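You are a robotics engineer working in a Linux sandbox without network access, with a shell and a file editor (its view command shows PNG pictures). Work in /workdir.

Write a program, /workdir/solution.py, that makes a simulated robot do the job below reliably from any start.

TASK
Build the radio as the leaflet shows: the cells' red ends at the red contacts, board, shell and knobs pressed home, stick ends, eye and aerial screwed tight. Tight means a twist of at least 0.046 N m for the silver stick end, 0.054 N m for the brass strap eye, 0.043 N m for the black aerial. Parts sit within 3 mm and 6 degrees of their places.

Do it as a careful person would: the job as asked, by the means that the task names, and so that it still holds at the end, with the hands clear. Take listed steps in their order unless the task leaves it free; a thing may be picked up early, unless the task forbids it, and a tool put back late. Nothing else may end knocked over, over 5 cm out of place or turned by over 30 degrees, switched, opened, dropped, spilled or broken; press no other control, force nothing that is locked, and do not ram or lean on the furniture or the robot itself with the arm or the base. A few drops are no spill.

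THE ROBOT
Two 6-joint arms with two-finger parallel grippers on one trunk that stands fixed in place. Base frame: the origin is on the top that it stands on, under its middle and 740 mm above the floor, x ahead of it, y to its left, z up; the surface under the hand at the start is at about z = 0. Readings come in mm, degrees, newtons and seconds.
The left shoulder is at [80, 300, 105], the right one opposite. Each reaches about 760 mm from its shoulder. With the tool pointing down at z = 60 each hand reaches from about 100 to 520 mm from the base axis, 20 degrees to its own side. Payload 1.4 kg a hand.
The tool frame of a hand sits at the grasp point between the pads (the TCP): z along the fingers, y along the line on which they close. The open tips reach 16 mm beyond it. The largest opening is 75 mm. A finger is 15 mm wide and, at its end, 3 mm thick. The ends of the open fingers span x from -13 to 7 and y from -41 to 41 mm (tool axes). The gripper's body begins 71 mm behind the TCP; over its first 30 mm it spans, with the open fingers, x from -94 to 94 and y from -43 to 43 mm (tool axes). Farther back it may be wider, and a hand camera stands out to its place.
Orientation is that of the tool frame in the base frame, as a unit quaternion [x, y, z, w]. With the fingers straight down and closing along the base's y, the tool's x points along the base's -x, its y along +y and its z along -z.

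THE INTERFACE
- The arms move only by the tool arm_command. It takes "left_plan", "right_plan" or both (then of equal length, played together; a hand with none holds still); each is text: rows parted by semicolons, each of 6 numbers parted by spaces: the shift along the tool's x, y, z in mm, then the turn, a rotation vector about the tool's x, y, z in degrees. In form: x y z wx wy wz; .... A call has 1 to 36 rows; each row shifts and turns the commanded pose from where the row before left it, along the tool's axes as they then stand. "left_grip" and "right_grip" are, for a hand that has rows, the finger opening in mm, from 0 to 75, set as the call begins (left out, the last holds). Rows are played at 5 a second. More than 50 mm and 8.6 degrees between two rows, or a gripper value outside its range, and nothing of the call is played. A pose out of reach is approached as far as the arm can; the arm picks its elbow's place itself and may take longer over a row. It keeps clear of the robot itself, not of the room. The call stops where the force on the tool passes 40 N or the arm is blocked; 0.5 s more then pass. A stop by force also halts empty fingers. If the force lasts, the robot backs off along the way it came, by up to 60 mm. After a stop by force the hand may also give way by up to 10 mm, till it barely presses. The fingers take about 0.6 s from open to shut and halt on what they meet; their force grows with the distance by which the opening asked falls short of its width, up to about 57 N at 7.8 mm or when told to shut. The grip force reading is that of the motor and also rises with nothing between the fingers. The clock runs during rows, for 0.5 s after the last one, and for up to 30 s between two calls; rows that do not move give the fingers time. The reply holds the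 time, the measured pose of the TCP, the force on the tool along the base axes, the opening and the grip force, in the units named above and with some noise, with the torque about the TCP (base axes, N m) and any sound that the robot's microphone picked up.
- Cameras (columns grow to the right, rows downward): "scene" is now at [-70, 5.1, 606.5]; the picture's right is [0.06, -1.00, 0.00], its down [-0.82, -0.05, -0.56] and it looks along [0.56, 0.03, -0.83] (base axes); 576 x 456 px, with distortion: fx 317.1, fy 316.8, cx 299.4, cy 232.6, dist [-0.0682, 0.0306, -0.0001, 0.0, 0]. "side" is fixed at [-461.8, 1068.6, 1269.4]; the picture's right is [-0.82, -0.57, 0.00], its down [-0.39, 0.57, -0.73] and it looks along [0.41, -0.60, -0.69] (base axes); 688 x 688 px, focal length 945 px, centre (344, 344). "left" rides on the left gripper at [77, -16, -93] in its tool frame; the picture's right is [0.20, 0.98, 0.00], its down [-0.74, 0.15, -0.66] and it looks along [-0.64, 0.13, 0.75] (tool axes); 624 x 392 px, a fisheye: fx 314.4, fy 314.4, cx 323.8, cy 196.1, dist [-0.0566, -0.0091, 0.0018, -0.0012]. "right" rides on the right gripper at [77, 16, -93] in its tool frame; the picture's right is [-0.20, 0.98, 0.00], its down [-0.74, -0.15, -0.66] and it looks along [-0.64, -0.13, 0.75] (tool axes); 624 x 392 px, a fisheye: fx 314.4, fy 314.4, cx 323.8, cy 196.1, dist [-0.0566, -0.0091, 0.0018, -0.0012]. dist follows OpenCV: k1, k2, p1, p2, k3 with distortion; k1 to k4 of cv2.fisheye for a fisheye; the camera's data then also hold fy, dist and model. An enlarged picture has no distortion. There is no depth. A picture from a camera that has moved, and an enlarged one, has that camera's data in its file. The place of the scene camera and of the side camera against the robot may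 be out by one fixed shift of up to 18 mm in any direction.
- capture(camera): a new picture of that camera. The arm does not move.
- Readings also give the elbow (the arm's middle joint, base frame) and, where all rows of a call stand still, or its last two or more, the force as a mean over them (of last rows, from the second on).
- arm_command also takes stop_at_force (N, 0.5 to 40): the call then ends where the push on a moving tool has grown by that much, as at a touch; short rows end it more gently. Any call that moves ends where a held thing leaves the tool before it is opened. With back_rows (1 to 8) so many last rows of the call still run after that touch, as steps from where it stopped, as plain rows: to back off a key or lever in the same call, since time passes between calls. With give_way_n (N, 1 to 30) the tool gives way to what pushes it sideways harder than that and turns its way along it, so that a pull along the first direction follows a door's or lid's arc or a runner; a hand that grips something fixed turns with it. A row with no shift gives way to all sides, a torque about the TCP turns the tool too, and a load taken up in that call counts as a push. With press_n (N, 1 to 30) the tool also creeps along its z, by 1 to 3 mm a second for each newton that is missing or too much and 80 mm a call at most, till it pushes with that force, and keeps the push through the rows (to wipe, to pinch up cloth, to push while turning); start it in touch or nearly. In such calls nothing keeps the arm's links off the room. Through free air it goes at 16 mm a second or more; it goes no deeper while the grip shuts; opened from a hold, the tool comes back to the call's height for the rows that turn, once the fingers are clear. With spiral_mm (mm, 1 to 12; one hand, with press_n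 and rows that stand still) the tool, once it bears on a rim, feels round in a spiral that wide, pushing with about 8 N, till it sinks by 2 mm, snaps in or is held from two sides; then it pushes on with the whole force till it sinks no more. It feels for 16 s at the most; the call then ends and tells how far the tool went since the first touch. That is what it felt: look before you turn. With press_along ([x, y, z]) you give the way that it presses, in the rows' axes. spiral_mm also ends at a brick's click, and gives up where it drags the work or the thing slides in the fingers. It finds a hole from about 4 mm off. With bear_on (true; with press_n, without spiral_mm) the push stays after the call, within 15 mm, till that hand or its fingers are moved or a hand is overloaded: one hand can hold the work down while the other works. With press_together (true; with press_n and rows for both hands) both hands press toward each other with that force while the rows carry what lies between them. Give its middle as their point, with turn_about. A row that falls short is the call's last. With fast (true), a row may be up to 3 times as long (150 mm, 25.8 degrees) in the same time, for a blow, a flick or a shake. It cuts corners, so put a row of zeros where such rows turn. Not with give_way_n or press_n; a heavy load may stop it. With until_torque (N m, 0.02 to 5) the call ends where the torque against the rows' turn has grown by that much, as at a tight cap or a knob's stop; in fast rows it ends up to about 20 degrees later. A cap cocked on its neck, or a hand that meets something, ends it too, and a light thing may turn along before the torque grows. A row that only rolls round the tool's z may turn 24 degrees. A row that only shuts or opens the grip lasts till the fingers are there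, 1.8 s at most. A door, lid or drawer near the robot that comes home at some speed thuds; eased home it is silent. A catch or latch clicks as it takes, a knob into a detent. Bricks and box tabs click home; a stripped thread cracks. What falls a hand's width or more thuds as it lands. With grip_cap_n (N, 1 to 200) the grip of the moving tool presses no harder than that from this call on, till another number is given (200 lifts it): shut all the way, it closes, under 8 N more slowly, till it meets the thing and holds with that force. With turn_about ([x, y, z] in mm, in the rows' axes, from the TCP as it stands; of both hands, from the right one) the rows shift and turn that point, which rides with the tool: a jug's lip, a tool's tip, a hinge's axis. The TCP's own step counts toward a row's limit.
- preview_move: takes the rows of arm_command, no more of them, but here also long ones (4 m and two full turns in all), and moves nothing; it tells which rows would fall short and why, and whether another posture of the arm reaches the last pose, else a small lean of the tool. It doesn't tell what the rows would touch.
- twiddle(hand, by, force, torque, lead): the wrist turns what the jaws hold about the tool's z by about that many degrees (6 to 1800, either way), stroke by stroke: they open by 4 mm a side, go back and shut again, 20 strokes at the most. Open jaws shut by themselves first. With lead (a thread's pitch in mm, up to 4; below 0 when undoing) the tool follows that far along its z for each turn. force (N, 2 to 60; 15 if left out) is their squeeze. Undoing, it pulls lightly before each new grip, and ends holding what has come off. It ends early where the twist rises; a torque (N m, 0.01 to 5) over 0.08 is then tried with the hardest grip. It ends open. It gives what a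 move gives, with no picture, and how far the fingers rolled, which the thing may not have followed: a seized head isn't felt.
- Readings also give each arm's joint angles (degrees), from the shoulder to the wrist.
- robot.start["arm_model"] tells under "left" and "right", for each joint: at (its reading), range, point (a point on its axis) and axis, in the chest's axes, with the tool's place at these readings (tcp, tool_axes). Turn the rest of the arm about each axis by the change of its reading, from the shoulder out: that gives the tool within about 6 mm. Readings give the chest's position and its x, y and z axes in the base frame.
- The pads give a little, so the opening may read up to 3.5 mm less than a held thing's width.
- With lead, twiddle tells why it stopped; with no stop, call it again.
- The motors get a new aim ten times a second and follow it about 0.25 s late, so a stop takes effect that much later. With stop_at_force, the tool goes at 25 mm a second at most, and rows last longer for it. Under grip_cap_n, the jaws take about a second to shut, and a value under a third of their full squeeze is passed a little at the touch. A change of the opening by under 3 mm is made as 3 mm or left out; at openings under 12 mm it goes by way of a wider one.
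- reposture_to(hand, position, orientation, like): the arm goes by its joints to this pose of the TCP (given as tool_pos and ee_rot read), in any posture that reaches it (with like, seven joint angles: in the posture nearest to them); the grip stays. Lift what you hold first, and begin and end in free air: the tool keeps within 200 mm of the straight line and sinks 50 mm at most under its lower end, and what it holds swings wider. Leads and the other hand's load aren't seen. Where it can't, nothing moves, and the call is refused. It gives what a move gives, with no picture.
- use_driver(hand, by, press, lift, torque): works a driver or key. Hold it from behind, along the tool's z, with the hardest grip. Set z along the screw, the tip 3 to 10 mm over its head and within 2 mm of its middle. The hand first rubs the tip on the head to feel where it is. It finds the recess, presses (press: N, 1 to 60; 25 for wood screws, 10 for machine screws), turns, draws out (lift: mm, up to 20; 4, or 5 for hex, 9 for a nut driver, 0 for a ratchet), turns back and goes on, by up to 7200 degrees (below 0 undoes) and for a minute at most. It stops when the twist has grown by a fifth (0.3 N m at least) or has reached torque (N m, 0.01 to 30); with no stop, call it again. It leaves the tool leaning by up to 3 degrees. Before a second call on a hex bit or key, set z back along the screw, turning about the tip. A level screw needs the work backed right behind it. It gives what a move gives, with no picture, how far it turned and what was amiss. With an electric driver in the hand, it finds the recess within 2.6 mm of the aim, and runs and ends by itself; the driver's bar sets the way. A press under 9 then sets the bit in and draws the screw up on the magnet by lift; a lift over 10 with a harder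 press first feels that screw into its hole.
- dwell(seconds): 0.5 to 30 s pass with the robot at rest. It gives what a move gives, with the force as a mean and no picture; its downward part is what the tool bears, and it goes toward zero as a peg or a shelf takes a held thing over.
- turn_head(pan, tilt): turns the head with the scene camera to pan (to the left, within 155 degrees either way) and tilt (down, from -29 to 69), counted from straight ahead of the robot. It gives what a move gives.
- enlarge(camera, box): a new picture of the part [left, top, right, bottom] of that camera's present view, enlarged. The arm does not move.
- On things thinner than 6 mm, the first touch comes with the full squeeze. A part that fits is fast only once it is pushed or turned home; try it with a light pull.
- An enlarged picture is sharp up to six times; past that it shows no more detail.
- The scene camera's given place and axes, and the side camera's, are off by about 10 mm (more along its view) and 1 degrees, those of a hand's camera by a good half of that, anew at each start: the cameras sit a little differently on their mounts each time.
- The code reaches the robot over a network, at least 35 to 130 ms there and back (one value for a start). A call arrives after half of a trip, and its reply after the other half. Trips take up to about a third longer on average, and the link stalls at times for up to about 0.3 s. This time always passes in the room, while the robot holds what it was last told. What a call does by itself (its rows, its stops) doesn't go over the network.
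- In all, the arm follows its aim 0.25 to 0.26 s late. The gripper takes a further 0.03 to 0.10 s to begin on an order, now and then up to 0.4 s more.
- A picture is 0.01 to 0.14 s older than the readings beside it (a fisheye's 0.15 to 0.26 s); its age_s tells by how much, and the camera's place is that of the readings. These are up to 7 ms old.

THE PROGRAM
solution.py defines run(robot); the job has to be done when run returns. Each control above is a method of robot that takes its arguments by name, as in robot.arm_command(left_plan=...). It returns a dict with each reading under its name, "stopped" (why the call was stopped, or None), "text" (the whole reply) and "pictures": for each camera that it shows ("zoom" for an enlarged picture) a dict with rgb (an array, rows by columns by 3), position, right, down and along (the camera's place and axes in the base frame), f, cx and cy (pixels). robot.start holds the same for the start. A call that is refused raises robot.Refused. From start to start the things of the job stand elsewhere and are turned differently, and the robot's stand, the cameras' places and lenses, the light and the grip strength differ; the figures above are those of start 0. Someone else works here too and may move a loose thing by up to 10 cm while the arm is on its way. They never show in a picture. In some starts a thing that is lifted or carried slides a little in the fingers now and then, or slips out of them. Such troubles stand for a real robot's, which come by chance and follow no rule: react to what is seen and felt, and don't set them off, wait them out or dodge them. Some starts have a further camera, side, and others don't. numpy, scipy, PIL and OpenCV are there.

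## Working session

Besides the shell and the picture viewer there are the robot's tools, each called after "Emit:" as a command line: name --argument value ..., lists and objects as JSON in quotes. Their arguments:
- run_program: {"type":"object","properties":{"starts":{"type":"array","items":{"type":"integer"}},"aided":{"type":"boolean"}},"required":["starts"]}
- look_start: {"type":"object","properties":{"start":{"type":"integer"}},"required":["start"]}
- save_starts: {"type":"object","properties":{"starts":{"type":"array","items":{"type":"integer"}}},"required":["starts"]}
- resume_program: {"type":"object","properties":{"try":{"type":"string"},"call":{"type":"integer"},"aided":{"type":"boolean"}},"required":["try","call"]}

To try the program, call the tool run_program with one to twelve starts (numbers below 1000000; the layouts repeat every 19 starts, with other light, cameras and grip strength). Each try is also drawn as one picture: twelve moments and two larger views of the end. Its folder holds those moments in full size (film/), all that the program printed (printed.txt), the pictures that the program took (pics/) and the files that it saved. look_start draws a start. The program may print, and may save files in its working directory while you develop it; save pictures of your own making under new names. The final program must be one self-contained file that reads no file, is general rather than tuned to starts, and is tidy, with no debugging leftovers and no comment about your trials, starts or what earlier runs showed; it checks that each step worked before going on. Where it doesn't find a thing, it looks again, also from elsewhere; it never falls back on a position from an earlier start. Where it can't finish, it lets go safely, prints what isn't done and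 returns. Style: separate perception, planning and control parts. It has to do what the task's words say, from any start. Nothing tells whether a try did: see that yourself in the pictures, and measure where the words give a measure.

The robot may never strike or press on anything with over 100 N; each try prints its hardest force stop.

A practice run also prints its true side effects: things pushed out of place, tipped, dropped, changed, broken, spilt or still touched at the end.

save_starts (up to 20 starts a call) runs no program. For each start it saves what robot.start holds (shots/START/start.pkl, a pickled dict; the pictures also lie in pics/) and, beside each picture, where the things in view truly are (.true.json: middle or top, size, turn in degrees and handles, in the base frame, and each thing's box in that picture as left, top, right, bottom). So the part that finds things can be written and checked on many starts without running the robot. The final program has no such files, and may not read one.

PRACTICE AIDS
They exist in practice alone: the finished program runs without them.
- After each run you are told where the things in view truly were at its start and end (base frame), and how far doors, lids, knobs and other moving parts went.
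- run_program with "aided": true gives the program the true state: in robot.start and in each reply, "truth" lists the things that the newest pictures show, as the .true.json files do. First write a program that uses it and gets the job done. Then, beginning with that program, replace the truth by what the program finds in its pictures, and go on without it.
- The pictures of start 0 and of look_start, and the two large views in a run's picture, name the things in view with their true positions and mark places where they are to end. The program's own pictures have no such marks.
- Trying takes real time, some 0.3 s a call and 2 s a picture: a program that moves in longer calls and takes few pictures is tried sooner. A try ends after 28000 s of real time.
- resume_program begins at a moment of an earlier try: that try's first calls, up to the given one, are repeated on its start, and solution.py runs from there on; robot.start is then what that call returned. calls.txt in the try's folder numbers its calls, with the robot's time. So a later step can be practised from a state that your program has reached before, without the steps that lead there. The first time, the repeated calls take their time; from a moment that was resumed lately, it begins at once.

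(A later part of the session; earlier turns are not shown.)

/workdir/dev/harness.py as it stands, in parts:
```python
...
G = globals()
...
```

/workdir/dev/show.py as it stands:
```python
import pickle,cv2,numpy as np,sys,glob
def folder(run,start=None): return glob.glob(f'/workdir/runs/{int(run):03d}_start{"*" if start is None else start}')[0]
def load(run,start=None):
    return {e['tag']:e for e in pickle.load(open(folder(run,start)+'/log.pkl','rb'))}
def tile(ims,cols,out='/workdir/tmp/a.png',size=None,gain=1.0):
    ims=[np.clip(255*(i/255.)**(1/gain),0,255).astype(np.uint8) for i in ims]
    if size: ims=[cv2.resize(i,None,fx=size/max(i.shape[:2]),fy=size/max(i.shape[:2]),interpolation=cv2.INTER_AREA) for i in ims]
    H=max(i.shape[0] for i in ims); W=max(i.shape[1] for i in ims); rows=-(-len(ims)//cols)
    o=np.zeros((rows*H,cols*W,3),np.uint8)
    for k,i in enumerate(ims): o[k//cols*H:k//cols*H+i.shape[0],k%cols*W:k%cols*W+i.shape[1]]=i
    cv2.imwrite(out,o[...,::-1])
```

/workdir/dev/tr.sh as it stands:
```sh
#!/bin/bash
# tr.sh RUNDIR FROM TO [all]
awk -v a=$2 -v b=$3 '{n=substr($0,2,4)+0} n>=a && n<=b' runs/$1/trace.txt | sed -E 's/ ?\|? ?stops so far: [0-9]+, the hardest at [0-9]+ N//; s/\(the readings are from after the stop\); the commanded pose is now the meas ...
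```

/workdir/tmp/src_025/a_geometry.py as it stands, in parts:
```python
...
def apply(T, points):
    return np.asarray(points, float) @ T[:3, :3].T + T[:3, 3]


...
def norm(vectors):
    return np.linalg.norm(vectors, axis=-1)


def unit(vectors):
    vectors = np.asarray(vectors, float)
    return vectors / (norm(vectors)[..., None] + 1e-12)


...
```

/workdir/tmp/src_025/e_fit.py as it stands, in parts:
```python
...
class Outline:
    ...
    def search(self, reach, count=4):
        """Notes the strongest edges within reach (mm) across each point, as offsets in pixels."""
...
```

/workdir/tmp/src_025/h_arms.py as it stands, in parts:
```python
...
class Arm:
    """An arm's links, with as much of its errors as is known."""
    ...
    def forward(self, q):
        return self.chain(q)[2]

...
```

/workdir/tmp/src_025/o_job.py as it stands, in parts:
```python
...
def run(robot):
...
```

View /workdir/tmp/a.png

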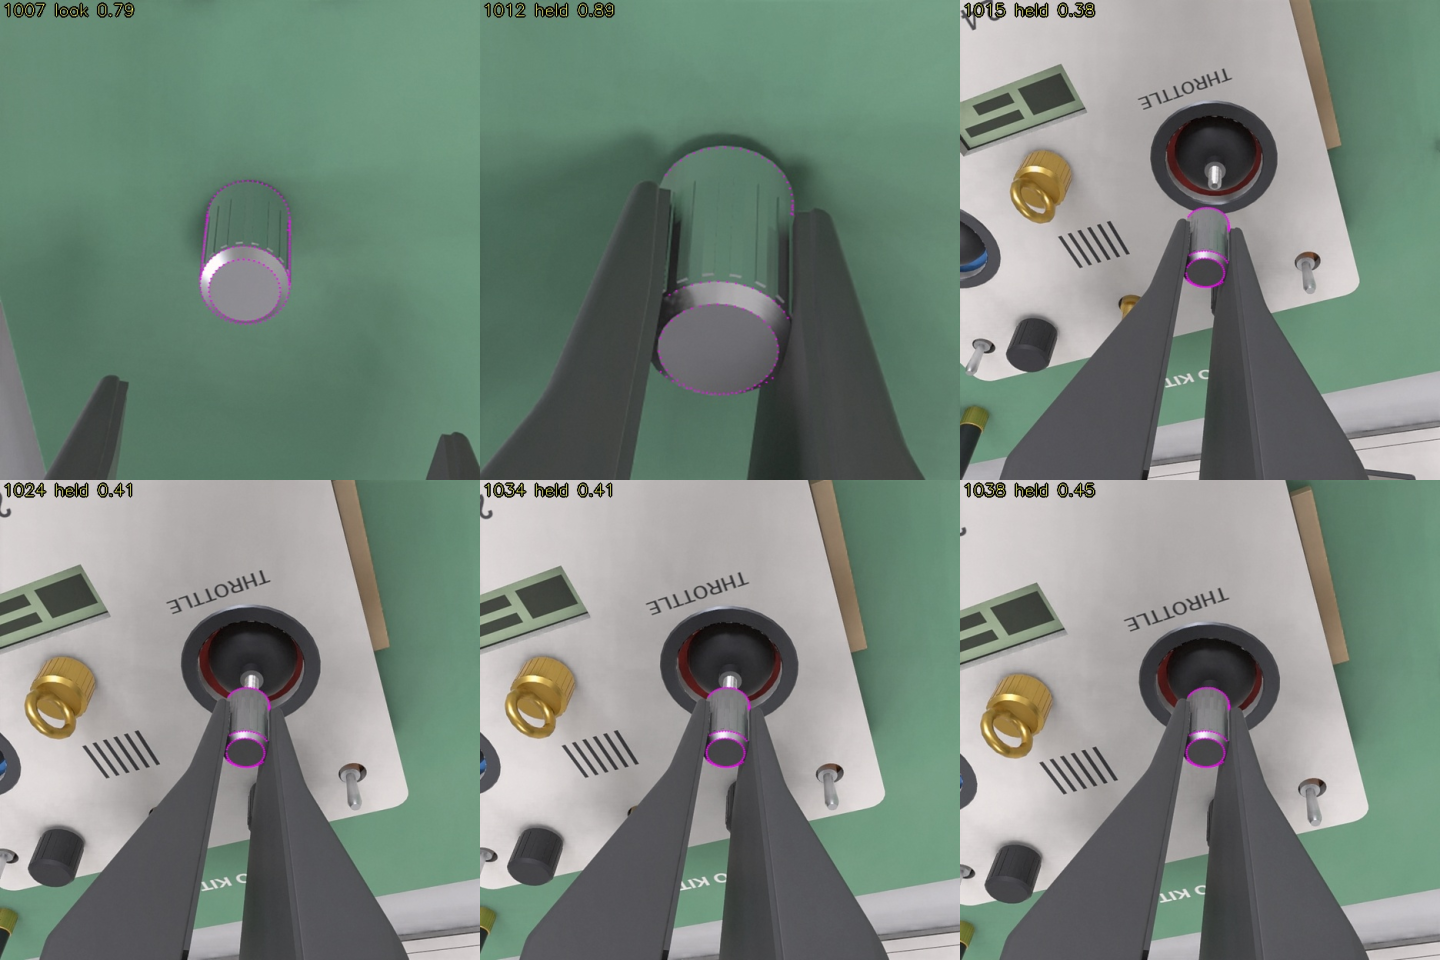

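```bash
cd /workdir; grep -n "def along_sight" -A16 src/f_find.py; grep -n "^class Kind" -A62 src/c_parts.py | cut -c1-170; sed -n 228,255p src/c_parts.py | cut -c1-170
```

```text
215:def along_sight(picture, T, point, expected, tolerances, depth_error=np.inf):
216-    """Slides a fitted part along the line of sight to one of its points, toward where that point is expected."""
217-    seen, weights = apply(T, point), np.power(tolerances, -2.0)
218-    ray = unit(seen - picture.eye)
219-    return shifted(T, ray * (weights * ray @ (expected - seen)) / (weights @ ray ** 2 + depth_error ** -2))
220-
221-
222-def fit_resting(picture, kind, T, ground, hiders=()):
223-    """Fits a part that rests on the ground, a height map: level if it can be, else leaning."""
224-    shape, reaches = kind.shape, narrowing(0.14 * kind.radius)
225-
226-    def settled(T):
227-        points = underside(shape, T)
228-        return shifted(T, -Z * (points[:, 2] - ground.floor(points)).min())
229-
230-    fit = fit_shape([picture], shape, T, belief(T, (10, 10, 1), 0.7, 15), [hiders], reaches)
231-    fit = leaning = fit_shape([picture], shape, fit.T, belief(T, (10, 10, 3), 0.7, 15), [hiders], reaches[-1:], T)
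191:class Kind:
192-    name: str
193-    shape: Shape
194-    body: tuple     # the block by which it can be pinched at need: length, width, and the heights of its ends
195-    symmetry: int   # it looks the same this many times in a turn about its z; 0 if it is round
196-    rests: list     # the directions of its own frame that can point up when it lies on the table
197-    holds: list
198-    seats: list     # its poses in the radio's frame
199-    fastening: str  # 'set', 'press' or 'screw'
200-    entry: float    # height above its seat at which it first can touch its guides
201-    torque: float = 0.0
202-    spare: float = 0.0   # it is let go this far above its seat, where the fingers have no room to go on
203-    skirt: float = 0.0   # it comes down so far around other things before it reaches its guides
204-    crown: tuple = None  # where the fingertips can press it home
205-
206-    def __post_init__(self):
207-        self.corners = self.shape.corners()
208-        self.middle = (self.corners.min(axis=0) + self.corners.max(axis=0)) / 2
209-        self.radius = norm(self.corners - self.middle).max()
210-        self.spins = 0 if self.holds[0].closing is None else self.symmetry  # its symmetry to the fingers
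211-        self.depth_error = 0.6 + 22 / self.radius  # of the distance that its size in a picture tells
212-        self.stop = THREAD_LENGTH if self.fastening == 'screw' else self.spare  # it slides down to this height
213-        self.pushes = (7, 11, 16) if self.spins and self.fastening == 'set' else (6, 7, 9)  # N, to get it into its guides
214-
215-
216-def seats(*places, R=None):
217-    return [pose(place, R) for place in places]
218-
219-
220-def box_holds(size, height, depth):
221-    return [Hold((0, 0, height), tuple(axis), width, depth) for axis, width in zip((X, Y), size)]
222-
223-
224-JIG, BACK, STAND = jig_shape(), back_shape(), stand_shape()
225-MAT = Shape(3.0).rectangle(np.r_[MAT_CENTRE, 0], MAT_SIZE).block(MAT_CENTRE, MAT_SIZE, -MAT_TOP, 0).add(JIG)
226-PERCH = Shape().block(O, (190, 166), 0, 16)  # the back shell, as it bears a front shell that has not gone home
227-WALLS = Shape().block((710, 0), (200, 2000), 0, 2000)
228-LEAFLET, LEAFLET_STAND = leaflet_shape(430)
229-LEAFLET_PLACE = pose((0, 222, -MAT_TOP))  # it stands no nearer than this
230-BOARD = Kind('main board', board_shape(), (42, 32, 0, 3), 1, [Z, -Z], [Hold((0, -2.5, 9), tuple(X), 24, 4.5)],
231-             seats((0, 14, 9)), 'press', 6, crown=(0, -2.5, 14))
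232-CELL = Kind('cell', cell_shape(), (18, 18, -32.5, 32.5), 0, [X, Z, -Z], [Hold((0, 0, 0), None, 18, 4)],
233-            seats((-41.8, -60, 14.5), (42.2, -60, 14.5), R=rot_y(90)), 'set', 13, spare=3.5)
234-MODULE = Kind('radio module', module_shape(), (44, 26, 0, 25), 2, [Z, X, Y], box_holds((44, 26), 17, 5),
235-              seats((0, 55, 4)), 'set', 8)
236-DISPLAY = Kind('display', display_shape(), (54, 20, 0, 28), 1, [Z, Y, -Y, -Z, X, -X], box_holds((54, 20), 18, 5),
237-               seats((0, -33, 4)), 'set', 8)
238-RED_GIMBAL = Kind('red gimbal', gimbal_shape('red'), (42, 42, 0, 25), 4, [Z, X], box_holds((42, 42), 17, 5),
239-                  seats((-54, 4, 4)), 'set', 8)
240-BLUE_GIMBAL = Kind('blue gimbal', gimbal_shape('blue'), (42, 42, 0, 25), 4, [Z, X], box_holds((42, 42), 17, 5),
241-                   seats((54, 4, 4)), 'set', 8)
242-SWITCH = Kind('switch', switch_shape(), (16, 20, 0, 25), 2, [Z, X, Y], box_holds((16, 20), 17, 5),
243-              seats((-73, 56, 4), (73, 56, 4)), 'set', 8)
244-FRONT = Kind('front shell', front_shape(), (180, 156, 0, 25), 1, [Z], [Hold((0, -59.25, 21), tuple(Y), 37.5, 3)],
245-             seats((0, 0, 12)), 'press', 6.5, spare=3, skirt=12, crown=(0, 15, 25))
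246-EYE = Kind('strap eye', eye_shape(), (16, 16, 0, 11), 2, [Z, Y, X, X + Y, X - Y], [Hold((0, 0, 6), None, 16, 3.5)],
247-           seats((0, -11, 37)), 'screw', 8, 0.054)
248-KNOB = Kind('knob', knob_shape(), (17, 17, 0, 16), 0, [Z, X, -Z], [Hold((0, 0, 8), None, 17, 4)],
249-            seats((-44, 55, 38.3), (44, 55, 38.3)), 'press', 8.7, crown=(0, 0, 16))
250-STICK_END = Kind('stick end', stick_end_shape(), (12, 12, 0, 20), 0, [Z, X, -Z], [Hold((0, 0, 12), None, 12, 6)],
251-                 seats((-54, 4, 43.3), (54, 4, 43.3)), 'screw', 7.7, 0.046)
252-AERIAL = Kind('aerial', aerial_shape(), (14, 14, 0, 11), 0, [Z, X], [Hold((0, 0, 7), None, 14, 4)],
253-              seats((0, 55, 38.9)), 'screw', 8.1, 0.043)
LEAFLET, LEAFLET_STAND = leaflet_shape(430)
LEAFLET_PLACE = pose((0, 222, -MAT_TOP))  # it stands no nearer than this
BOARD = Kind('main board', board_shape(), (42, 32, 0, 3), 1, [Z, -Z], [Hold((0, -2.5, 9), tuple(X), 24, 4.5)],
             seats((0, 14, 9)), 'press', 6, crown=(0, -2.5, 14))
CELL = Kind('cell', cell_shape(), (18, 18, -32.5, 32.5), 0, [X, Z, -Z], [Hold((0, 0, 0), None, 18, 4)],
            seats((-41.8, -60, 14.5), (42.2, -60, 14.5), R=rot_y(90)), 'set', 13, spare=3.5)
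MODULE = Kind('radio module', module_shape(), (44, 26, 0, 25), 2, [Z, X, Y], box_holds((44, 26), 17, 5),
              seats((0, 55, 4)), 'set', 8)
DISPLAY = Kind('display', display_shape(), (54, 20, 0, 28), 1, [Z, Y, -Y, -Z, X, -X], box_holds((54, 20), 18, 5),
               seats((0, -33, 4)), 'set', 8)
RED_GIMBAL = Kind('red gimbal', gimbal_shape('red'), (42, 42, 0, 25), 4, [Z, X], box_holds((42, 42), 17, 5),
                  seats((-54, 4, 4)), 'set', 8)
BLUE_GIMBAL = Kind('blue gimbal', gimbal_shape('blue'), (42, 42, 0, 25), 4, [Z, X], box_holds((42, 42), 17, 5),
                   seats((54, 4, 4)), 'set', 8)
SWITCH = Kind('switch', switch_shape(), (16, 20, 0, 25), 2, [Z, X, Y], box_holds((16, 20), 17, 5),
              seats((-73, 56, 4), (73, 56, 4)), 'set', 8)
FRONT = Kind('front shell', front_shape(), (180, 156, 0, 25), 1, [Z], [Hold((0, -59.25, 21), tuple(Y), 37.5, 3)],
             seats((0, 0, 12)), 'press', 6.5, spare=3, skirt=12, crown=(0, 15, 25))
EYE = Kind('strap eye', eye_shape(), (16, 16, 0, 11), 2, [Z, Y, X, X + Y, X - Y], [Hold((0, 0, 6), None, 16, 3.5)],
           seats((0, -11, 37)), 'screw', 8, 0.054)
KNOB = Kind('knob', knob_shape(), (17, 17, 0, 16), 0, [Z, X, -Z], [Hold((0, 0, 8), None, 17, 4)],
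            seats((-44, 55, 38.3), (44, 55, 38.3)), 'press', 8.7, crown=(0, 0, 16))
STICK_END = Kind('stick end', stick_end_shape(), (12, 12, 0, 20), 0, [Z, X, -Z], [Hold((0, 0, 12), None, 12, 6)],
                 seats((-54, 4, 43.3), (54, 4, 43.3)), 'screw', 7.7, 0.046)
AERIAL = Kind('aerial', aerial_shape(), (14, 14, 0, 11), 0, [Z, X], [Hold((0, 0, 7), None, 14, 4)],
              seats((0, 55, 38.9)), 'screw', 8.1, 0.043)
SEARCH_ORDER = [FRONT, RED_GIMBAL, BLUE_GIMBAL, MODULE, CELL, SWITCH, DISPLAY, AERIAL, KNOB, EYE, BOARD, STICK_END]
LEAFLET_ORDER = [BOARD, CELL, MODULE, DISPLAY, RED_GIMBAL, BLUE_GIMBAL, SWITCH, FRONT, EYE, KNOB, STICK_END, AERIAL]
```

```bash
cd /workdir; export PYTHONPATH=$PYTHONPATH:/workdir/dev; python tmp/w1.py runs/025 2>&1 | grep -i "stick\|aerial\|strap\|knob" | sed -E 's/>[-0-9\/+]*>/>/g' | sort -k3,3 -s | cut -c1-210 | head -90
```

```text
 876 | aerial L4 (-0.3,-0.3)>(-0.9,0.4,7.7 t0) | 3 (1.1,-1.0)>(2.6,-1.7,8.2 t1) | 2 (0.8,-0.4)>(0.1,0.1,7.8 t0) | 3 (0.7,-1.2)>(1.3,-1.6,2.3 t0)
 966 | aerial L3 (-0.2,-0.0)>(0.6,-0.1,3.5 t4)
1545 | aerial L2 (0.2,0.2)>(1.0,-0.4,2.4 t0)
 980 | aerial L6 (0.2,-0.1)>(0.5,0.6,4.1 t1)
1146 | aerial L3 (0.7,-0.2)>(0.8,-0.7,10.8 t1) | 6 (-1.2,0.7)>(-2.1,0.5,5.6 t1) | 6 (0.4,-0.7)>(0.6,-0.4,10.6 t1) | 3 (-1.9,1.3)>(-3.7,1.6,11.7 t2) | 4 (-0.2,0.9)>(-1.2,0.7,5.7 t1) | 3 (0.2,-0.8)>(0.7,-0.4,11.0
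1305 | aerial L2 (0.2,-0.5)>(1.1,-0.8,3.0 t1)
1254 | aerial L2 (0.1,-0.6)>(0.6,-1.1,6.7 t1) | 6 (1.8,-0.1)>(0.9,0.7,6.6 t0) | 7 (1.8,-0.7)>(1.6,-0.1,1.3 t0)
1184 | aerial L2 (0.4,-0.1)>(1.3,-0.8,3.0 t0)
1067 | aerial L2 (0.6,-0.5)>(0.6,-0.1,2.3 t0)
1024 | aerial L8 (-0.3,0.1)>(0.8,-0.2,3.1 t1)
1137 | aerial L4 (0.4,-0.8)>(-1.5,-0.3,6.2 t1) | 4 (0.9,-0.6)>(1.8,0.4,0.8 t0)
 549 | knob L6 (0.2,0.1)>(-1.1,1.4,6.4 t1) | 2 (1.1,-1.5)>(0.4,-1.6,-0.8 t2)
 622 | knob L4 (-0.2,-0.2)>(-1.2,0.0,7.2 t1) | 5 (0.7,0.9)>(0.3,2.0,-0.2 t1)
 638 | knob L2 (0.0,-0.2)>(-0.7,-0.9,7.7 t1) | 3 (0.6,-0.1)>(0.0,-0.4,7.7 t1) | 4 (1.9,-0.2)>(1.7,1.0,7.7 t1) | 2 (1.4,-0.8)>(0.2,-0.5,0.3 t1)
 705 | knob L2 (0.1,-0.2)>(-1.5,0.2,8.6 t1) | 4 (0.5,-0.0)>(0.4,0.1,0.3 t0)
 662 | knob L5 (0.2,-0.2)>(-1.2,0.6,7.6 t2) | 3 (0.7,-0.1)>(0.9,1.1,7.4 t2) | 3 (0.1,-1.1)>(0.6,0.1,0.3 t1)
 729 | knob L2 (0.5,-0.1)>(-1.0,-0.8,8.3 t1) | 7 (0.4,-0.2)>(-0.2,0.4,1.3 t1)
1105 | knob L4 (0.1,0.2)>(-0.3,1.2,8.2 t2) | 5 (1.0,-0.4)>(-0.3,0.8,8.1 t2) | 3 (1.4,-0.5)>(0.7,1.3,7.8 t2) | 3 (1.8,-0.4)>(0.9,-0.7,7.9 t1) | 3 (2.7,-0.6)>(2.6,-0.4,7.8 t1) | 7 (1.9,-1.0)>(0.8,-2.4,8.0 t2) | 6
1270 | knob L3 (0.6,-0.1)>(0.1,-0.7,8.6 t1) | 2 (-0.2,0.1)>(-1.6,0.2,1.2 t1)
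1307 | knob L2 (0.4,-0.2)>(0.1,-0.2,7.4 t1) | 3 (1.1,0.8)>(-0.5,1.1,0.2 t1)
 663 | knob L2 (0.5,-0.2)>(-0.0,0.3,0.4 t1)
 686 | knob L4 (0.7,-0.8)>(0.3,-0.2,7.8 t1) | 4 (0.0,1.0)>(0.4,2.4,7.6 t2) | 4 (0.2,0.6)>(-0.6,1.1,8.5 t2) | 6 (2.3,0.2)>(2.0,-0.2,7.5 t1) | 7 (1.0,0.5)>(0.8,1.1,0.4 t0)
 694 | knob L3 (0.5,0.2)>(-0.7,1.6,6.7 t0) | 5 (0.9,-0.8)>(-1.0,-0.5,6.8 t0) | 5 (1.1,-1.6)>(-0.6,-1.0,6.8 t1) | 5 (1.1,-1.6)>(-0.2,-0.4,6.9 t1) | 5 (0.8,-1.5)>(-0.8,-0.7,6.7 t1) | 4 (1.8,-1.2)>(1.6,-0.8,6.9 t1
 892 | knob L3 (-0.0,-0.2)>(-0.1,0.0,-0.1 t1)
 840 | knob L3 (0.4,0.4)>(-0.6,1.8,7.5 t2) | 13 (1.0,-0.5)>(0.8,-1.4,7.6 t0) | 4 (0.8,-0.1)>(0.2,-0.5,0.6 t1)
 938 | knob L3 (0.4,-0.3)>(0.7,0.2,7.0 t1) | 8 (0.3,-0.7)>(-0.6,-0.8,-0.5 t1)
 800 | knob L6 (0.3,-0.4)>(-0.8,1.0,6.7 t1) | 4 (0.5,-1.3)>(-0.1,-0.9,6.6 t1) | 5 (1.1,-0.6)>(-0.8,-0.4,6.6 t1) | 4 (1.0,-1.4)>(0.8,-1.4,-0.9 t0)
 890 | knob L6 (0.2,-0.3)>(0.7,-0.7,7.1 t0) | 2 (0.5,0.8)>(1.1,2.0,7.9 t1) | 5 (0.1,0.8)>(-0.4,1.1,0.4 t1)
 666 | knob L3 (0.4,0.1)>(-0.3,-0.2,0.1 t1)
 719 | knob L8 (0.6,-0.1)>(-1.1,-0.2,7.0 t1) | 5 (0.8,0.4)>(0.3,1.3,-0.2 t0)
 760 | knob L3 (0.5,-0.6)>(-0.6,-0.0,6.9 t2) | 3 (1.2,-1.1)>(0.9,-1.5,-0.3 t1)
 797 | knob L3 (0.3,-0.6)>(-0.4,-1.1,6.6 t1) | 5 (1.0,0.9)>(0.5,0.7,6.7 t1) | 3 (0.3,1.2)>(-0.3,1.3,-1.0 t1)
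 851 | knob L6 (0.8,0.2)>(-0.1,0.4,0.1 t1)
 900 | knob L2 (0.5,-0.1)>(-2.2,-0.1,7.3 t1) | 4 (1.0,0.3)>(0.5,1.1,-0.3 t1)
 695 | stick en L5 (0.7,-0.2)>(-1.3,1.0,6.8 t2) | 4 (0.9,-0.8)>(-0.3,-0.1,2.0 t1)
 812 | stick en L3 (0.2,-0.3)>(0.2,0.3,2.8 t1)
 815 | stick en L3 (0.8,-0.2)>(-1.0,0.4,2.6 t0)
 895 | stick en L4 (0.6,0.1)>(1.6,-0.6,4.5 t1)
1362 | stick en L3 (0.6,-0.3)>(-0.4,0.8,5.5 t1) | 4 (1.9,0.3)>(0.6,0.3,0.4 t0)
1475 | stick en L3 (0.4,-0.5)>(-0.3,0.4,2.1 t1)
 813 | stick en L3 (0.2,-0.6)>(-0.3,-0.3,3.1 t1)
 909 | stick en L4 (0.3,-0.5)>(-0.0,-0.1,3.1 t1)
 935 | stick en L3 (-0.0,-0.1)>(0.1,-0.1,3.6 t0)
1030 | stick en L5 (-0.0,0.4)>(-1.0,1.3,8.1 t2) | 4 (0.2,-0.1)>(-1.1,0.9,7.5 t3) | 4 (0.8,-0.9)>(0.0,-0.5,3.0 t1)
1013 | stick en L6 (-0.1,0.2)>(-1.8,0.4,4.7 t0)
1088 | stick en L2 (0.4,-0.0)>(0.2,0.8,2.2 t0)
1186 | stick en L3 (0.2,-0.3)>(-0.5,-0.1,1.4 t0)
 979 | stick en L2 (0.7,-0.5)>(0.1,-0.8,2.8 t1)
1091 | stick en L2 (0.1,0.0)>(-2.1,-0.0,7.3 t1) | 7 (0.8,-0.4)>(0.8,0.1,2.9 t0)
 799 | stick en L6 (0.5,0.1)>(-0.7,1.8,4.3 t1)
 873 | stick en L2 (0.2,0.3)>(0.8,2.4,5.9 t0) | 7 (1.2,-0.1)>(-0.4,0.8,1.3 t1)
 997 | stick en L4 (-0.0,-0.6)>(0.1,0.4,1.4 t1)
 878 | stick en L3 (0.3,-0.7)>(0.1,-1.1,2.7 t0)
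 962 | stick en L2 (0.3,-0.6)>(0.4,-0.4,3.4 t1)
 969 | stick en L3 (0.7,-0.3)>(-1.2,0.0,5.7 t1) | 2 (1.4,-0.4)>(0.6,0.1,1.2 t0)
1073 | stick en L3 (0.5,-0.5)>(0.6,0.0,1.4 t0)
 503 | strap ey L2 (0.7,-0.3)>(0.2,-1.3,1.9 t1)
 589 | strap ey L3 (0.1,-0.3)>(0.9,-0.7,1.1 t0)
 614 | strap ey L3 (0.4,0.0)>(0.4,-0.5,2.3 t0)
1061 | strap ey L2 (0.6,0.2)>(-0.7,-0.1,2.4 t1)
 613 | strap ey L5 (0.1,-0.7)>(-0.0,0.2,2.4 t0)
 638 | strap ey L4 (0.2,0.0)>(2.0,-0.8,1.7 t0)
 776 | strap ey L5 (0.5,-0.3)>(-1.8,0.3,7.1 t1) | 2 (0.8,-0.4)>(0.2,0.1,1.5 t0)
 754 | strap ey L2 (0.8,-0.1)>(0.8,-0.9,1.5 t0)
 617 | strap ey L2 (-0.4,-0.4)>(1.4,-0.6,0.0 t0)
 697 | strap ey L4 (0.5,0.0)>(-0.5,0.9,7.0 t2) | 4 (1.4,-0.8)>(1.4,-0.5,1.6 t1)
 787 | strap ey L6 (0.3,-0.5)>(-1.5,0.5,6.7 t2) | 3 (1.1,-0.6)>(0.6,-0.1,1.4 t1)
```

```bash
cd /workdir; cat tmp/w1.py | cut -c1-220; grep -n "next aim" dev/hooks.py | cut -c1-250; ls runs/025_start109/keep | sed -n '200,206p'; grep -n "def keep" -A8 dev/harness.py dev/hooks.py | cut -c1-260
```

```text
import re,sys,glob,numpy as np
def vec(s): return np.array([float(x) for x in s.split()])
for f in sorted(glob.glob(sys.argv[1]+'*/trace.txt')):
    L=open(f).read().split('\n'); last=None; looks=0; out=[]
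    for i,l in enumerate(L):
        m=re.search(r'MISS (.*?) \[(.*?)\] \[(.*?)\]',l)
        if m: last=(m[1],vec(m[2]),vec(m[3])); looks+=1
        if re.search(r'\] *insert',l): out.append([l[1:5]]); looks=0
        if re.search(r'\] *enter$',l):
            stops=[]; 
            for j in range(i+1,i+12):
                mm=re.search(r'MISS (.*?) \[(.*?)\] \[(.*?)\]',L[j])
                if mm: break
                k=re.search(r"arm_com (\d+) \{'stop_at_force': ([\d.]+)",L[j])
                if k: r=re.search(r'stopped in row (\d+)',L[j]); stops.append(f"{r[1] if r else '-'}/{k[1]}"+('S' if 'heard' in L[j] else ''))
            if mm: a=vec(mm[2]); out[-1].append(f"{last[0][:8]} L{looks-1} ({last[1][0]:.1f},{last[1][1]:.1f})>{'+'.join(stops)}>({a[0]:.1f},{a[1]:.1f},{a[2]:.1f} t{np.hypot(*vec(mm[3])[:2]):.0f})"); looks=0
    print('==',f.split('/')[1])
    for o in out:
        if len(o)>1 and (len(sys.argv)<3 or any(k in o[1] for k in sys.argv[2:])): print(o[0],o[1],*[x.split(' L')[1] for x in o[2:]],sep=' | ')
47:    if c: note('next aim',r,'ray',unit(ray))
0768_look.pkl
0775_held.pkl
0778_held.pkl
0780_held.pkl
0783_held.pkl
0786_held.pkl
0789_held.pkl
dev/harness.py:38:def keep(tag, pic, **more):
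dev/harness.py-39-    os.makedirs('keep', exist_ok=True)
dev/harness.py-40-    d = dict(tag=tag, jpg=cv2.imencode('.jpg', pic.rgb, [1, 97])[1], f=pic.f, centre=pic.centre, T=pic.T, tool=getattr(pic, 'tool', None), read=getattr(pic, 'read', None), truth=STATE['truth'], n=STATE['n'], **more)
dev/harness.py-41-    b = STATE['builder']
dev/harness.py-42-    if b and b.bench: d.update(radio=b.bench.radio, parts=[(p.kind.name, p.T, p.seat) for p in b.bench.parts], widths=[h.width for h in b.rig.hands.values()])
dev/harness.py-43-    pickle.dump(d, open(f'keep/{STATE["n"]:04d}_{tag}.pkl', 'wb'))
dev/harness.py-44-def after(owner, name):
dev/harness.py-45-    def deco(g):
dev/harness.py-46-        f = owner[name] if isinstance(owner, dict) else getattr(owner, name)
```

```bash
cd /workdir; export PYTHONPATH=$PYTHONPATH:/workdir/dev OMP_NUM_THREADS=1; cat > tmp/z1.py <<'E'
exec(open('/workdir/dev/lib.py').read())
import re
def vec(s): return np.array([float(x) for x in s.split()])
rows=[]
for f in sorted(glob.glob(sys.argv[1]+'*/trace.txt')):
    L=open(f).read().split('\n'); last=None; run=os.path.dirname(f); ins=0
    for i,l in enumerate(L):
        m=re.search(r'MISS (.*?) \[(.*?)\] \[(.*?)\]',l)
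        if m: last=(m[1],vec(m[2]),int(l[1:5]))
        if re.search(r'\] *insert',l): ins+=1; tr=0
        if re.search(r'\] *enter$',l) and last[0] in ('knob','stick end','strap eye','aerial'):
            for j in range(i+1,i+14):
                mm=re.search(r'MISS (.*?) \[(.*?)\] \[(.*?)\]',L[j])
                if mm: break
            if not mm: continue
            p=glob.glob(f'{run}/keep/{last[2]:04d}_held.pkl')
            if not p: continue
            d=pickle.load(open(p[0],'rb')); tool=d['tool']; ray=unit(apply(tool,12*Z)-d['T'][:3,3])
            u=unit(ray*(1,1,0)); v=np.cross(Z,u); side=0 if norm(tool[:3,3]-Arm('left').forward(d['read'])[:3,3])<40 else 1
            a=vec(mm[2]); base=Arm(['left','right'][side]).base; rad=unit((tool[:3,3]-base)*(1,1,0)); tan=np.cross(Z,rad)
            rows.append((run[-3:],ins,tr,last[0],side,last[1]@u,last[1]@v,a@u,a@v,a[2],last[1]@rad,last[1]@tan,a@rad,a@tan,u@rad,u@tan)); tr+=1
pickle.dump(rows,open('tmp/z1.pkl','wb'))
E
python tmp/z1.py runs/025; cat > tmp/z2.py <<'E'
import pickle,numpy as np,collections
np.set_printoptions(precision=2,suppress=True,linewidth=170)
rows=pickle.load(open('tmp/z1.pkl','rb')); G=collections.defaultdict(list)
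for r in rows: G[r[0],r[1]].append(r)
stop={'knob':0,'stick end':3,'strap eye':3,'aerial':3}
D=[]
for g in G.values():
    r=g[-1]; lv=[x[9] for x in g]
    if r[9]>stop[r[3]]+1.2: continue
    D.append((r[3],r[4],r[9]-stop[r[3]],*r[5:9],*r[10:],len(g)))
for k in list(stop)+[None]:
  for side in (0,1):
    A=np.array([d[2:] for d in D if k in (None,d[0]) and d[1]==side])
    if len(A)>1: print(k,side,len(A),'zbias,aim u,v,in u,v, aim rad,tan, in rad,tan,u.rad,u.tan,tries\n  ',A.mean(0),'\n  ',A.std(0))
A=np.array([d[2:] for d in D])
for c,n in ((1,'aim u'),(3,'in u')): print(n,np.polyfit(A[:,0],A[:,c],1))
F=np.array([(*r[5:7],*r[10:12],r[9]>stop[r[3]]+1.2,r[3]=='knob') for r in rows if r[2]==0])
print('first tries: in',F[F[:,4]==0].mean(0),(F[:,4]==0).sum(),'caught',F[F[:,4]==1].mean(0),(F[:,4]==1).sum())
E
python tmp/z2.py
```

```text
knob 0 21 zbias,aim u,v,in u,v, aim rad,tan, in rad,tan,u.rad,u.tan,tries
   [-0.04  0.9  -0.1   0.82 -0.03  0.66  0.18  0.07  0.16  0.36  0.14  2.57] 
   [0.54 0.7  0.47 0.91 0.54 0.76 0.69 1.07 0.79 0.6  0.7  1.43]
stick end 0 19 zbias,aim u,v,in u,v, aim rad,tan, in rad,tan,u.rad,u.tan,tries
   [-0.72  0.73 -0.17  0.05  0.05  0.76 -0.03  0.05  0.04  0.97  0.19  1.37] 
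   [0.86 0.43 0.29 0.46 0.46 0.41 0.29 0.49 0.43 0.04 0.15 0.58]
strap eye 0 11 zbias,aim u,v,in u,v, aim rad,tan, in rad,tan,u.rad,u.tan,tries
   [-1.39  0.61  0.09  0.82  0.05  0.62  0.08  0.79  0.11  0.99 -0.01  1.27] 
   [0.66 0.49 0.32 0.74 0.42 0.45 0.34 0.73 0.47 0.01 0.15 0.45]
aerial 0 10 zbias,aim u,v,in u,v, aim rad,tan, in rad,tan,u.rad,u.tan,tries
   [-0.42  0.57 -0.11  1.11  0.16  0.58 -0.07  1.1   0.27  0.99  0.1   1.6 ] 
   [0.94 0.65 0.24 0.53 0.48 0.65 0.23 0.54 0.43 0.02 0.1  1.02]
None 0 61 zbias,aim u,v,in u,v, aim rad,tan, in rad,tan,u.rad,u.tan,tries
   [-0.56  0.74 -0.09  0.63  0.04  0.67  0.06  0.36  0.13  0.77  0.12  1.8 ] 
   [0.88 0.6  0.37 0.81 0.49 0.6  0.48 0.89 0.59 0.46 0.43 1.16]
aim u [-0.22  0.62]
in u [-0.21  0.51]
first tries: in [ 0.36 -0.05  0.42 -0.04  0.    0.12] 32 caught [ 0.2  -0.04  0.37  0.03  1.    0.54] 35
```

```bash
cd /workdir; export PYTHONPATH=$PYTHONPATH:/workdir/dev OMP_NUM_THREADS=1; sed -i "s/ and last\[0\] in ('knob','stick end','strap eye','aerial'):/:/" tmp/z1.py; python tmp/z1.py runs/025; sed -i "s/^stop=.*/stop={'knob':0,'stick end':3,'strap eye':3,'aerial':3,'main board':0,'cell':3.5,'radio module':0,'display':0,'red gimbal':0,'blue gimbal':0,'switch':0,'front shell':3}/" tmp/z2.py; python tmp/z2.py | grep -v "^   \[[0-9. ]*\]$" | paste - - | sed 's/zbias.*tries//' | cut -c1-150 | head -24
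cat > tmp/z3.py <<'E'
import pickle,numpy as np,collections,itertools
rows=pickle.load(open('tmp/z1.pkl','rb')); G=collections.defaultdict(list)
for r in rows: G[r[0],r[1]].append(r)
stop={'knob':0,'stick end':3,'strap eye':3,'aerial':3}; drop={'knob':7.4,'stick end':4.7,'strap eye':5.4,'aerial':5.4}
g=np.array(list(itertools.product(np.arange(-3,4.1,.1),np.arange(-2.5,2.6,.1))))
def fit(kinds):
    best=[]
    T=[]
    for x in G.values():
        k=x[0][3]
        if k not in kinds: continue
        lv=np.array([r[9] for r in x]); ok=lv<max(stop[k]+1.2,lv.max()-3)
        zb=np.mean(lv-np.where(ok,0,drop[k]))-stop[k]
        aims=[]
        for r in x:
            ur,ut=r[14],r[15]; aims.append((r[5]-.35*ur, r[6]+.35*ut))
        T.append((np.array(aims),ok,zb))
    for rad,soft in itertools.product((.7,.9,1.1,1.3),(.2,.35,.5)):
        L=[]
        for aims,ok,zb in T:
            p=1/(1+np.exp((np.linalg.norm(g[:,None]-aims,axis=2)-rad)/soft)); L.append(np.where(ok,p,1-p).prod(1))
        L=np.array(L); Zb=np.array([t[2] for t in T])
        for mu,sl,su,sv in itertools.product(np.arange(-.4,1.7,.2),(0,.4,.8),(.3,.6,.9),(.2,.4,.7)):
            pr=np.exp(-.5*((g[:,0]-mu+sl*(Zb[:,None]-Zb.mean()))/su)**2-.5*(g[:,1]/sv)**2); pr/=pr.sum(1,keepdims=True)
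            best.append((np.log((L*pr).sum(1)).sum(),rad,soft,round(mu,1),sl,su,sv))
    best.sort(reverse=True); print(kinds,len(T),'zb',np.round(Zb.mean(),2)); [print('  ',np.round(b,2)) for b in best[:3]]
for k in (['knob'],['stick end'],['strap eye','aerial']): fit(k)
E
python tmp/z3.py
```

```text
knob 0 21 	   [-0.04  0.9  -0.1   0.82 -0.03  0.66  0.18  0.07  0.16  0.36  0.14  2.57] 
stick end 0 19 	   [-0.72  0.73 -0.17  0.05  0.05  0.76 -0.03  0.05  0.04  0.97  0.19  1.37] 
strap eye 0 11 	   [-1.39  0.61  0.09  0.82  0.05  0.62  0.08  0.79  0.11  0.99 -0.01  1.27] 
aerial 0 10 	   [-0.42  0.57 -0.11  1.11  0.16  0.58 -0.07  1.1   0.27  0.99  0.1   1.6 ] 
main board 0 5 	   [ 0.57  0.73 -0.52  0.22 -0.13  0.92  0.13  0.29  0.03  0.69  0.71  1.2 ] 
cell 0 19 	   [-0.37  0.72  0.4  -0.64 -0.25  0.81 -0.14 -0.66  0.17  0.77 -0.62  1.05] 
cell 1 4 	   [-1.11  0.55  0.21  0.59  0.29  0.51  0.29  0.53  0.38  0.98  0.18  1.  ] 
radio module 0 6 	   [ 0.06  1.13 -0.    0.79 -0.38  0.94 -0.44  0.19 -0.52  0.63 -0.37  2.  ] 
radio module 1 4 	   [0.36 0.76 0.19 1.06 0.22 0.62 0.46 0.85 0.62 0.89 0.44 2.  ] 
display 0 7 	   [ 0.32  0.73 -0.62  0.09 -0.34  0.95  0.09  0.27 -0.17  0.7   0.71  1.14] 
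display 1 4 	   [ 0.21  0.25  0.35  0.85 -0.23  0.87 -0.07  0.2  -0.47  0.11 -0.49  1.  ] 
red gimbal 0 9 	   [ 0.42  0.57 -0.45  0.43  0.01  0.74 -0.01  0.32  0.28  0.78  0.61  1.  ] 
blue gimbal 1 7 	   [ 0.58  0.65 -0.46 -0.04 -0.37  0.81 -0.14  0.04 -0.52  0.84  0.2   1.71] 
switch 0 15 	   [-0.44  0.51 -0.22  0.53 -0.21  0.68  0.06 -0.17 -0.1   0.38  0.04  1.2 ] 
switch 1 4 	   [-0.38  1.06  0.16  1.32  0.14  1.03  0.67  0.81  0.65  0.73  0.19  1.75] 
front shell 0 10 	   [-0.23  0.86  0.27  0.31  0.42  0.89 -0.36  0.45  0.19  0.8  -0.57  1.6 ] 
None 0 133 	   [-0.31  0.72 -0.07  0.36 -0.04  0.74 -0.02  0.14  0.08  0.71  0.02  1.5 ] 
None 1 24 	   [ 0.01  0.7   0.02  0.71 -0.03  0.81  0.21  0.49  0.08  0.74  0.12  1.54] 
aim u [-0.11  0.69]	in u [-0.13  0.38]
first tries: in [ 0.51 -0.05  0.63 -0.02  0.    0.04] 109 caught [0.35 0.01 0.52 0.01 1.   0.26] 73	
['knob'] 23 zb 0.04
   [-36.55   0.7    0.35   1.     0.8    0.3    0.4 ]
   [-36.86   0.7    0.35   1.     0.8    0.6    0.4 ]
   [-36.87   0.7    0.5    1.2    0.8    0.3    0.4 ]
['stick end'] 22 zb -1.05
   [-10.74   1.3    0.2    1.2    0.4    0.3    0.2 ]
   [-10.88   1.1    0.2    1.     0.4    0.3    0.2 ]
   [-11.01   1.3    0.2    1.2    0.4    0.3    0.4 ]
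['strap eye', 'aerial'] 22 zb -0.76
   [-21.09   0.9    0.35   0.2    0.4    0.3    0.2 ]
   [-21.29   0.9    0.35   0.4    0.4    0.3    0.2 ]
   [-21.34   1.1    0.5    0.2    0.4    0.3    0.2 ]
```

```bash
cd /workdir; W=170 dev/tr.sh 025_start95 476 500 | grep -v "radio seen" | tail -28; echo; W=170 dev/tr.sh 025_start104 376 392 all | grep -v "radio seen" | tail -16; echo; W=170 dev/tr.sh 025_start109 385 425 | grep -v "radio seen" | head -30
```

```text
[ 477 713.4] check switch
[ 478 713.4] seated switch [-0.38 0.65 1.27 0.26] 0.78 seat vs truth [1. 0. 0.1]
[ 478 713.4] STEP switch 1
[ 478 713.4] line_up switch 1
[ 478 713.4] leg right slant 108 last False cost 53.9 take [ 165. -349. 23.] put [ 247. -279. 30.] q [ 3. -6. 142. 62. 99. -37.]
[ 482 733.7] saw switch 0.74 [ 157. -357.5 8.1] up [ 1. -0. -0.07] vs truth [-1.5 -0.2 0.1]
[ 482 733.7] leg right slant 108 last False cost 46.9 take [ 165. -351. 21.] put [ 246. -280. 28.] q [ 1. -12. 144. 61. 97. -41.]
[ 484 741.5] saw switch 0.71 [ 157.4 -357.1 7.9] up [ 1. -0. -0.08] vs truth [-1.2 0.2 -0.1]
[ 484 741.5] leg right slant 114m last False cost 44.9 take [ 167. -349. 28.] put [ 247. -282. 34.] q [ 4. -7. 141. 64. 99. -37.]
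[ 486 748.3] saw switch 0.74 [ 157.2 -357.3 8.1] up [ 1. -0. -0.08] vs truth [-1.4 0. 0.1]
[ 486 748.3] leg right slant 108 last False cost 42.8 take [ 165. -351. 21.] put [ 246. -280. 28.] q [ 1. -12. 144. 61. 97. -41.]
[ 488 754.3] saw switch 0.71 [ 157.2 -357. 7.9] up [ 1. -0. -0.09] vs truth [-1.3 0.3 -0.1]
[ 488 754.3] leg right slant 114m last False cost 41.0 take [ 167. -349. 28.] put [ 247. -282. 34.] q [ 4. -7. 141. 64. 99. -37.]
[ 490 760.2] saw switch 0.74 [ 157.1 -358. 8.1] up [ 1. -0. -0.08] vs truth [-1.5 -0.6 0.1]
[ 490 760.2] leg right slant 108 last False cost 38.8 take [ 165. -351. 21.] put [ 246. -280. 28.] q [ 0. -12. 144. 61. 97. -41.]
[ 492 766.7] saw switch 0.7 [ 157.2 -356.9 7.9] up [ 1. 0. -0.09] vs truth [-1.4 0.4 -0.1]
[ 492 766.7] leg right slant 114m last False cost 37.0 take [ 167. -349. 28.] put [ 247. -282. 34.] q [ 4. -7. 141. 64. 99. -37.]
[ 494 772.7] saw switch 0.73 [ 156.8 -357.3 8.1] up [ 1. -0. -0.07] vs truth [-1.7 0. 0.1]
[ 494 772.7] leg right slant 108 last False cost 34.9 take [ 165. -351. 21.] put [ 246. -280. 28.] q [ 1. -12. 144. 61. 97. -41.]
[ 496 779.2] saw switch 0.7 [ 157.1 -357. 7.9] up [ 1. -0. -0.08] vs truth [-1.5 0.3 -0.1]
[ 496 779.2] SETBACK line_up the hand does not come to rest over the switch
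[ 496 779.2] FAILED switch the hand does not come to rest over the switch
[ 496 779.2] recover 1
[ 498 782.3] survey

[ 384 598.2] . r arm_com 2 [322.77 132.19 48.11] F [-3.6, -4.1, -1.0] w 41.1 39.6 
[ 385 598.2] held blue gimbal 0.73 moved [ 0. -0. -0.01] [-0.03 -0.03 0.01] vs truth [-0.1 -1.4 0.3]
[ 385 598.2] MISS blue gimbal [1.22 1.3 7.95] [ 0.59 0.64 -0.17]
[ 385 598.2] enter
[ 386 599.7] . r arm_com 11 {'stop_at_force': 7} [322.36 132.5 49.1 ] F [-3.6, -4.8, -1.8] w 41.1 39.6 stopped in row 3 (right hand): the force on the tool changed by as 
[ 387 602.5] . r arm_com 11 {'stop_at_force': 11} [321.65 130.75 40.43] F [2.6, 4.4, 9.9] w 41.1 39.9 
[ 388 604.1] . r arm_com 5 {'stop_at_force': 16} [320.37 131.62 39.19] F [-2.5, -5.5, 10.6] w 41.1 40.3 
[ 389 604.1] held blue gimbal 0.61 moved [-0.02 -0.02 -0.18] [-0.09 -0.27 -0.13] vs truth [ 0.1 -1.4 -1.6]
[ 389 604.1] MISS blue gimbal [ 1.29 -3.81 1.05] [ 0.24 -0.18 -0.45]
[ 389 604.1] fasten 0
[ 390 606.5] . r arm_com 1 {'right_grip': 47.0} [320.64 131.26 41.51] F [1.8, 1.6, -0.8] w 47.3 0.1 
[ 391 608.3] . r arm_com 6 [322.33 121.68 70.12] F [-0.5, 0.2, -1.9] w 47.3 0.0 
[ 391 608.3] SETBACK fasten the right arm stopped short: out of reach
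[ 391 608.3] FAILED blue gimbal the right arm stopped short: out of reach
[ 391 608.3] recover 0
[ 392 609.3] . r arm_com 1 {'right_grip': 52.3} [322.61 121.62 72.42] F [-1.0, -1.7, -1.6] w 52.0 0.0 

[ 386 595.5] check switch
[ 387 595.5] seated switch [-0.23 -0.01 1. 0.86] 0.86 seat vs truth [ 1. -0. 0.1]
[ 387 595.5] STEP switch 1
[ 387 595.5] line_up switch 1
[ 387 595.5] leg right slant 135 last False cost 47.7 take [ 536. -137. 20.] put [147. -26. 24.] q [ 23. 34. 93. 19. 110. 23.]
[ 390 610.0] saw switch 0.79 [ 554.1 -136.3 8.1] up [1. 0. 0.01] vs truth [0.3 2.9 0.1]
[ 390 610.0] leg right slant 108 last False cost 43.0 take [ 543. -135. 20.] put [128. 19. 20.] q [18. 59. 41. 70. 97. 24.]
[ 392 616.1] saw switch 0.18 [ 525.1 -137. 4.9] up [ 1. 0.03 -0.08] vs truth [-28.6 2.3 -3.1]
[ 392 616.1] leg right slant 114m last False cost 53.9 take [ 520. -136. 21.] put [129. 23. 24.] q [20. 51. 57. 62. 99. 25.]
[ 394 622.4] saw switch 0.11 [ 565.2 -132.3 12.5] up [ 1. 0.01 -0.01] vs truth [11.5 7. 4.5]
[ 394 622.4] leg right slant 45 last False cost 24.8 take [ 562. -132. 22.] put [167. -66. 30.] q [ 22. 39. 86. 20. 109. 22.]
[ 396 628.9] saw switch 0.76 [ 554.5 -136.4 8.4] up [1. 0. 0.01] vs truth [0.7 2.9 0.4]
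[ 396 628.9] leg right slant 108 last False cost 43.1 take [ 543. -135. 21.] put [128. 19. 20.] q [19. 59. 41. 70. 97. 24.]
[ 398 636.9] saw switch 0.29 [ 541.6 -136.2 6.3] up [ 1. 0.01 -0.02] vs truth [-12.1 3. -1.7]
[ 398 636.9] leg right slant 108 last False cost 49.2 take [ 531. -135. 19.] put [128. 19. 20.] q [19. 58. 44. 70. 97. 25.]
[ 400 644.0] saw switch 0.74 [ 560.6 -134.5 8.4] up [ 1. -0. 0.] vs truth [6.8 4.8 0.4]
[ 400 644.0] leg right slant 135 last False cost 47.8 take [ 542. -133. 20.] put [147. -26. 24.] q [ 23. 35. 93. 17. 109. 22.]
[ 402 652.3] saw switch 0.43 [ 681.3 -129.8 9.4] up [1. 0. 0.01] vs truth [127.5 9.6 1.4]
[ 402 652.3] leg None
[ 402 652.3] make_way switch False
[ 402 652.3] SETBACK make_way no hand can get the switch to its seat
[ 402 652.3] SETBACK line_up no hand can get the switch to its seat
[ 402 652.3] FAILED switch no hand can get the switch to its seat
[ 402 652.3] recover 1
[ 404 661.9] survey
```

```bash
cd /workdir; W=130 dev/tr.sh 025_start112 275 334 | grep "MISS\|enter\|SETB\|held" | awk 'NR%1==0' | grep -v held | tail -20; echo; W=150 dev/tr.sh 025_start112 440 484 | grep -v "radio seen" | tail -24
```

```text
[ 286 491.7] MISS display [-2.47 -1.33 24.8 ] [ 0.61 0.06 -0.01]
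[ 288 493.9] MISS display [-1.87 2.18 18.94] [0.29 0.13 0.4 ]
[ 290 495.8] MISS display [-1.09 0.7 11.26] [-0.37 -0.19 0.55]
[ 293 498.3] MISS display [ 1.21 -0.69 9.05] [-0.63 -0.63 0.33]
[ 297 501.8] MISS display [ 0.03 2.52 12.2 ] [-0.1 -0.21 0.21]
[ 302 506.2] MISS display [-0.18 -1.78 7.71] [-1.02 -0.22 0.2 ]
[ 304 507.8] MISS display [ 0.88 1.84 11.96] [-0.19 -0.15 0.31]
[ 307 510.2] MISS display [ 0.57 -0.56 10.7 ] [-0.7 -0.25 0.32]
[ 311 513.7] MISS display [-0.26 1.29 12.08] [-0.14 -0.31 0.43]
[ 314 516.2] MISS display [-0.53 -0.54 10.81] [-0.83 -0.18 0.53]
[ 316 517.7] MISS display [-0.19 1.1 12.62] [-0.28 -0.33 0.56]
[ 319 520.2] MISS display [ 1.53 -0.93 10.04] [-0.72 -0.39 0.48]
[ 322 522.6] MISS display [0.3 1.51 9.07] [-0.51 -0.32 0.51]
[ 325 525.2] MISS display [-1.17 1.29 10.23] [-0.58 -0.16 0.52]
[ 328 527.8] MISS display [-0.29 -0.65 10.77] [-0.32 -0.33 0.25]
[ 331 530.3] MISS display [ 0.44 2.52 14.61] [ 0.43 -0.38 0.38]
[ 333 532.7] SETBACK aim the display does not come to rest over its seat
[ 333 532.7] SETBACK insert the display does not come to rest over its seat

[ 457 703.4] line_up switch 0
[ 457 703.4] leg left slant 15 last True cost 10.9 take [ 214. -144. 37.] put [372. 214. 41.] q [ 71. 42. 66. 58. 82. -28.]
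[ 460 719.6] saw switch 0.85 [ 215.8 -145.7 31.8] up [-0. -0. 1.] vs truth [ 2. 1.3 -0.2]
[ 460 719.6] leg left slant 15 last True cost 7.8 take [ 216. -143. 37.] put [372. 214. 41.] q [ 71. 42. 67. 57. 82. -28.]
[ 460 719.6] take switch
[ 462 724.3] . l arm_com 9 {'stop_at_force': 15} [ 214.06 -143.69 36.32] F [-1.6, 4.3, -0.4] w 30.1 0.0 
[ 467 729.6] . l arm_com 1 {'grip_cap_n': 45.0, 'left_grip': 0.0} [ 216.37 -142.53 39.31] F [-0.6, 2.2, 0.1] w 19.1 40.0 
[ 468 729.6] held switch 0.56 moved [-4.71 0.56 1.31] [ 0.84 -9.58 -0.03] vs truth [ 0.6 -2.3 -2.3]
[ 474 736.2] . l arm_com 1 {'grip_cap_n': 45.0, 'left_grip': 0.0} [ 214.33 -150.16 36.65] F [-1.2, 4.8, -0.7] w 19.1 39.7 
[ 475 736.2] held switch 0.8 moved [1.23 0.41 0.23] [-0.08 10.33 0.21] vs truth [ 1.1 -0.2 -0.8]
[ 479 740.9] . l arm_com 1 {'grip_cap_n': 45.0, 'left_grip': 0.0} [ 217.32 -144.85 34.06] F [-0.7, 2.2, 0.5] w 19.2 39.8 
[ 480 740.9] held switch 0.74 moved [-0.53 0.44 0.14] [-0.21 0.2 0.09] vs truth [ 1.2 -0.8 -0.8]
[ 481 742.7] insert 0
[ 481 742.7] carry_over 0
[ 482 747.2] aim 0
[ 483 747.2] held switch 0.68 moved [-0.67 0.08 -0.03] [-0.14 -4.22 -0.01] vs truth [ 0.6 -3.5 0.2]
[ 483 747.2] MISS switch [-1.07 0.93 29.99] [ 4.25 -0.59 0.2 ]
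[ 483 747.2] carry_over 0
[ 483 747.2] SETBACK carry_over the switch has shifted too far in the fingers
[ 483 747.2] SETBACK aim the switch has shifted too far in the fingers
[ 483 747.2] SETBACK insert the switch has shifted too far in the fingers
[ 483 747.2] FAILED switch the switch has shifted too far in the fingers
[ 483 747.2] recover 0
[ 484 748.7] . l arm_com 1 {'grip_cap_n': 45.0, 'left_grip': 0.0} [370.36 215.4 69.85] F [0.0, 0.6, 0.8] w 19.2 39.7 
```

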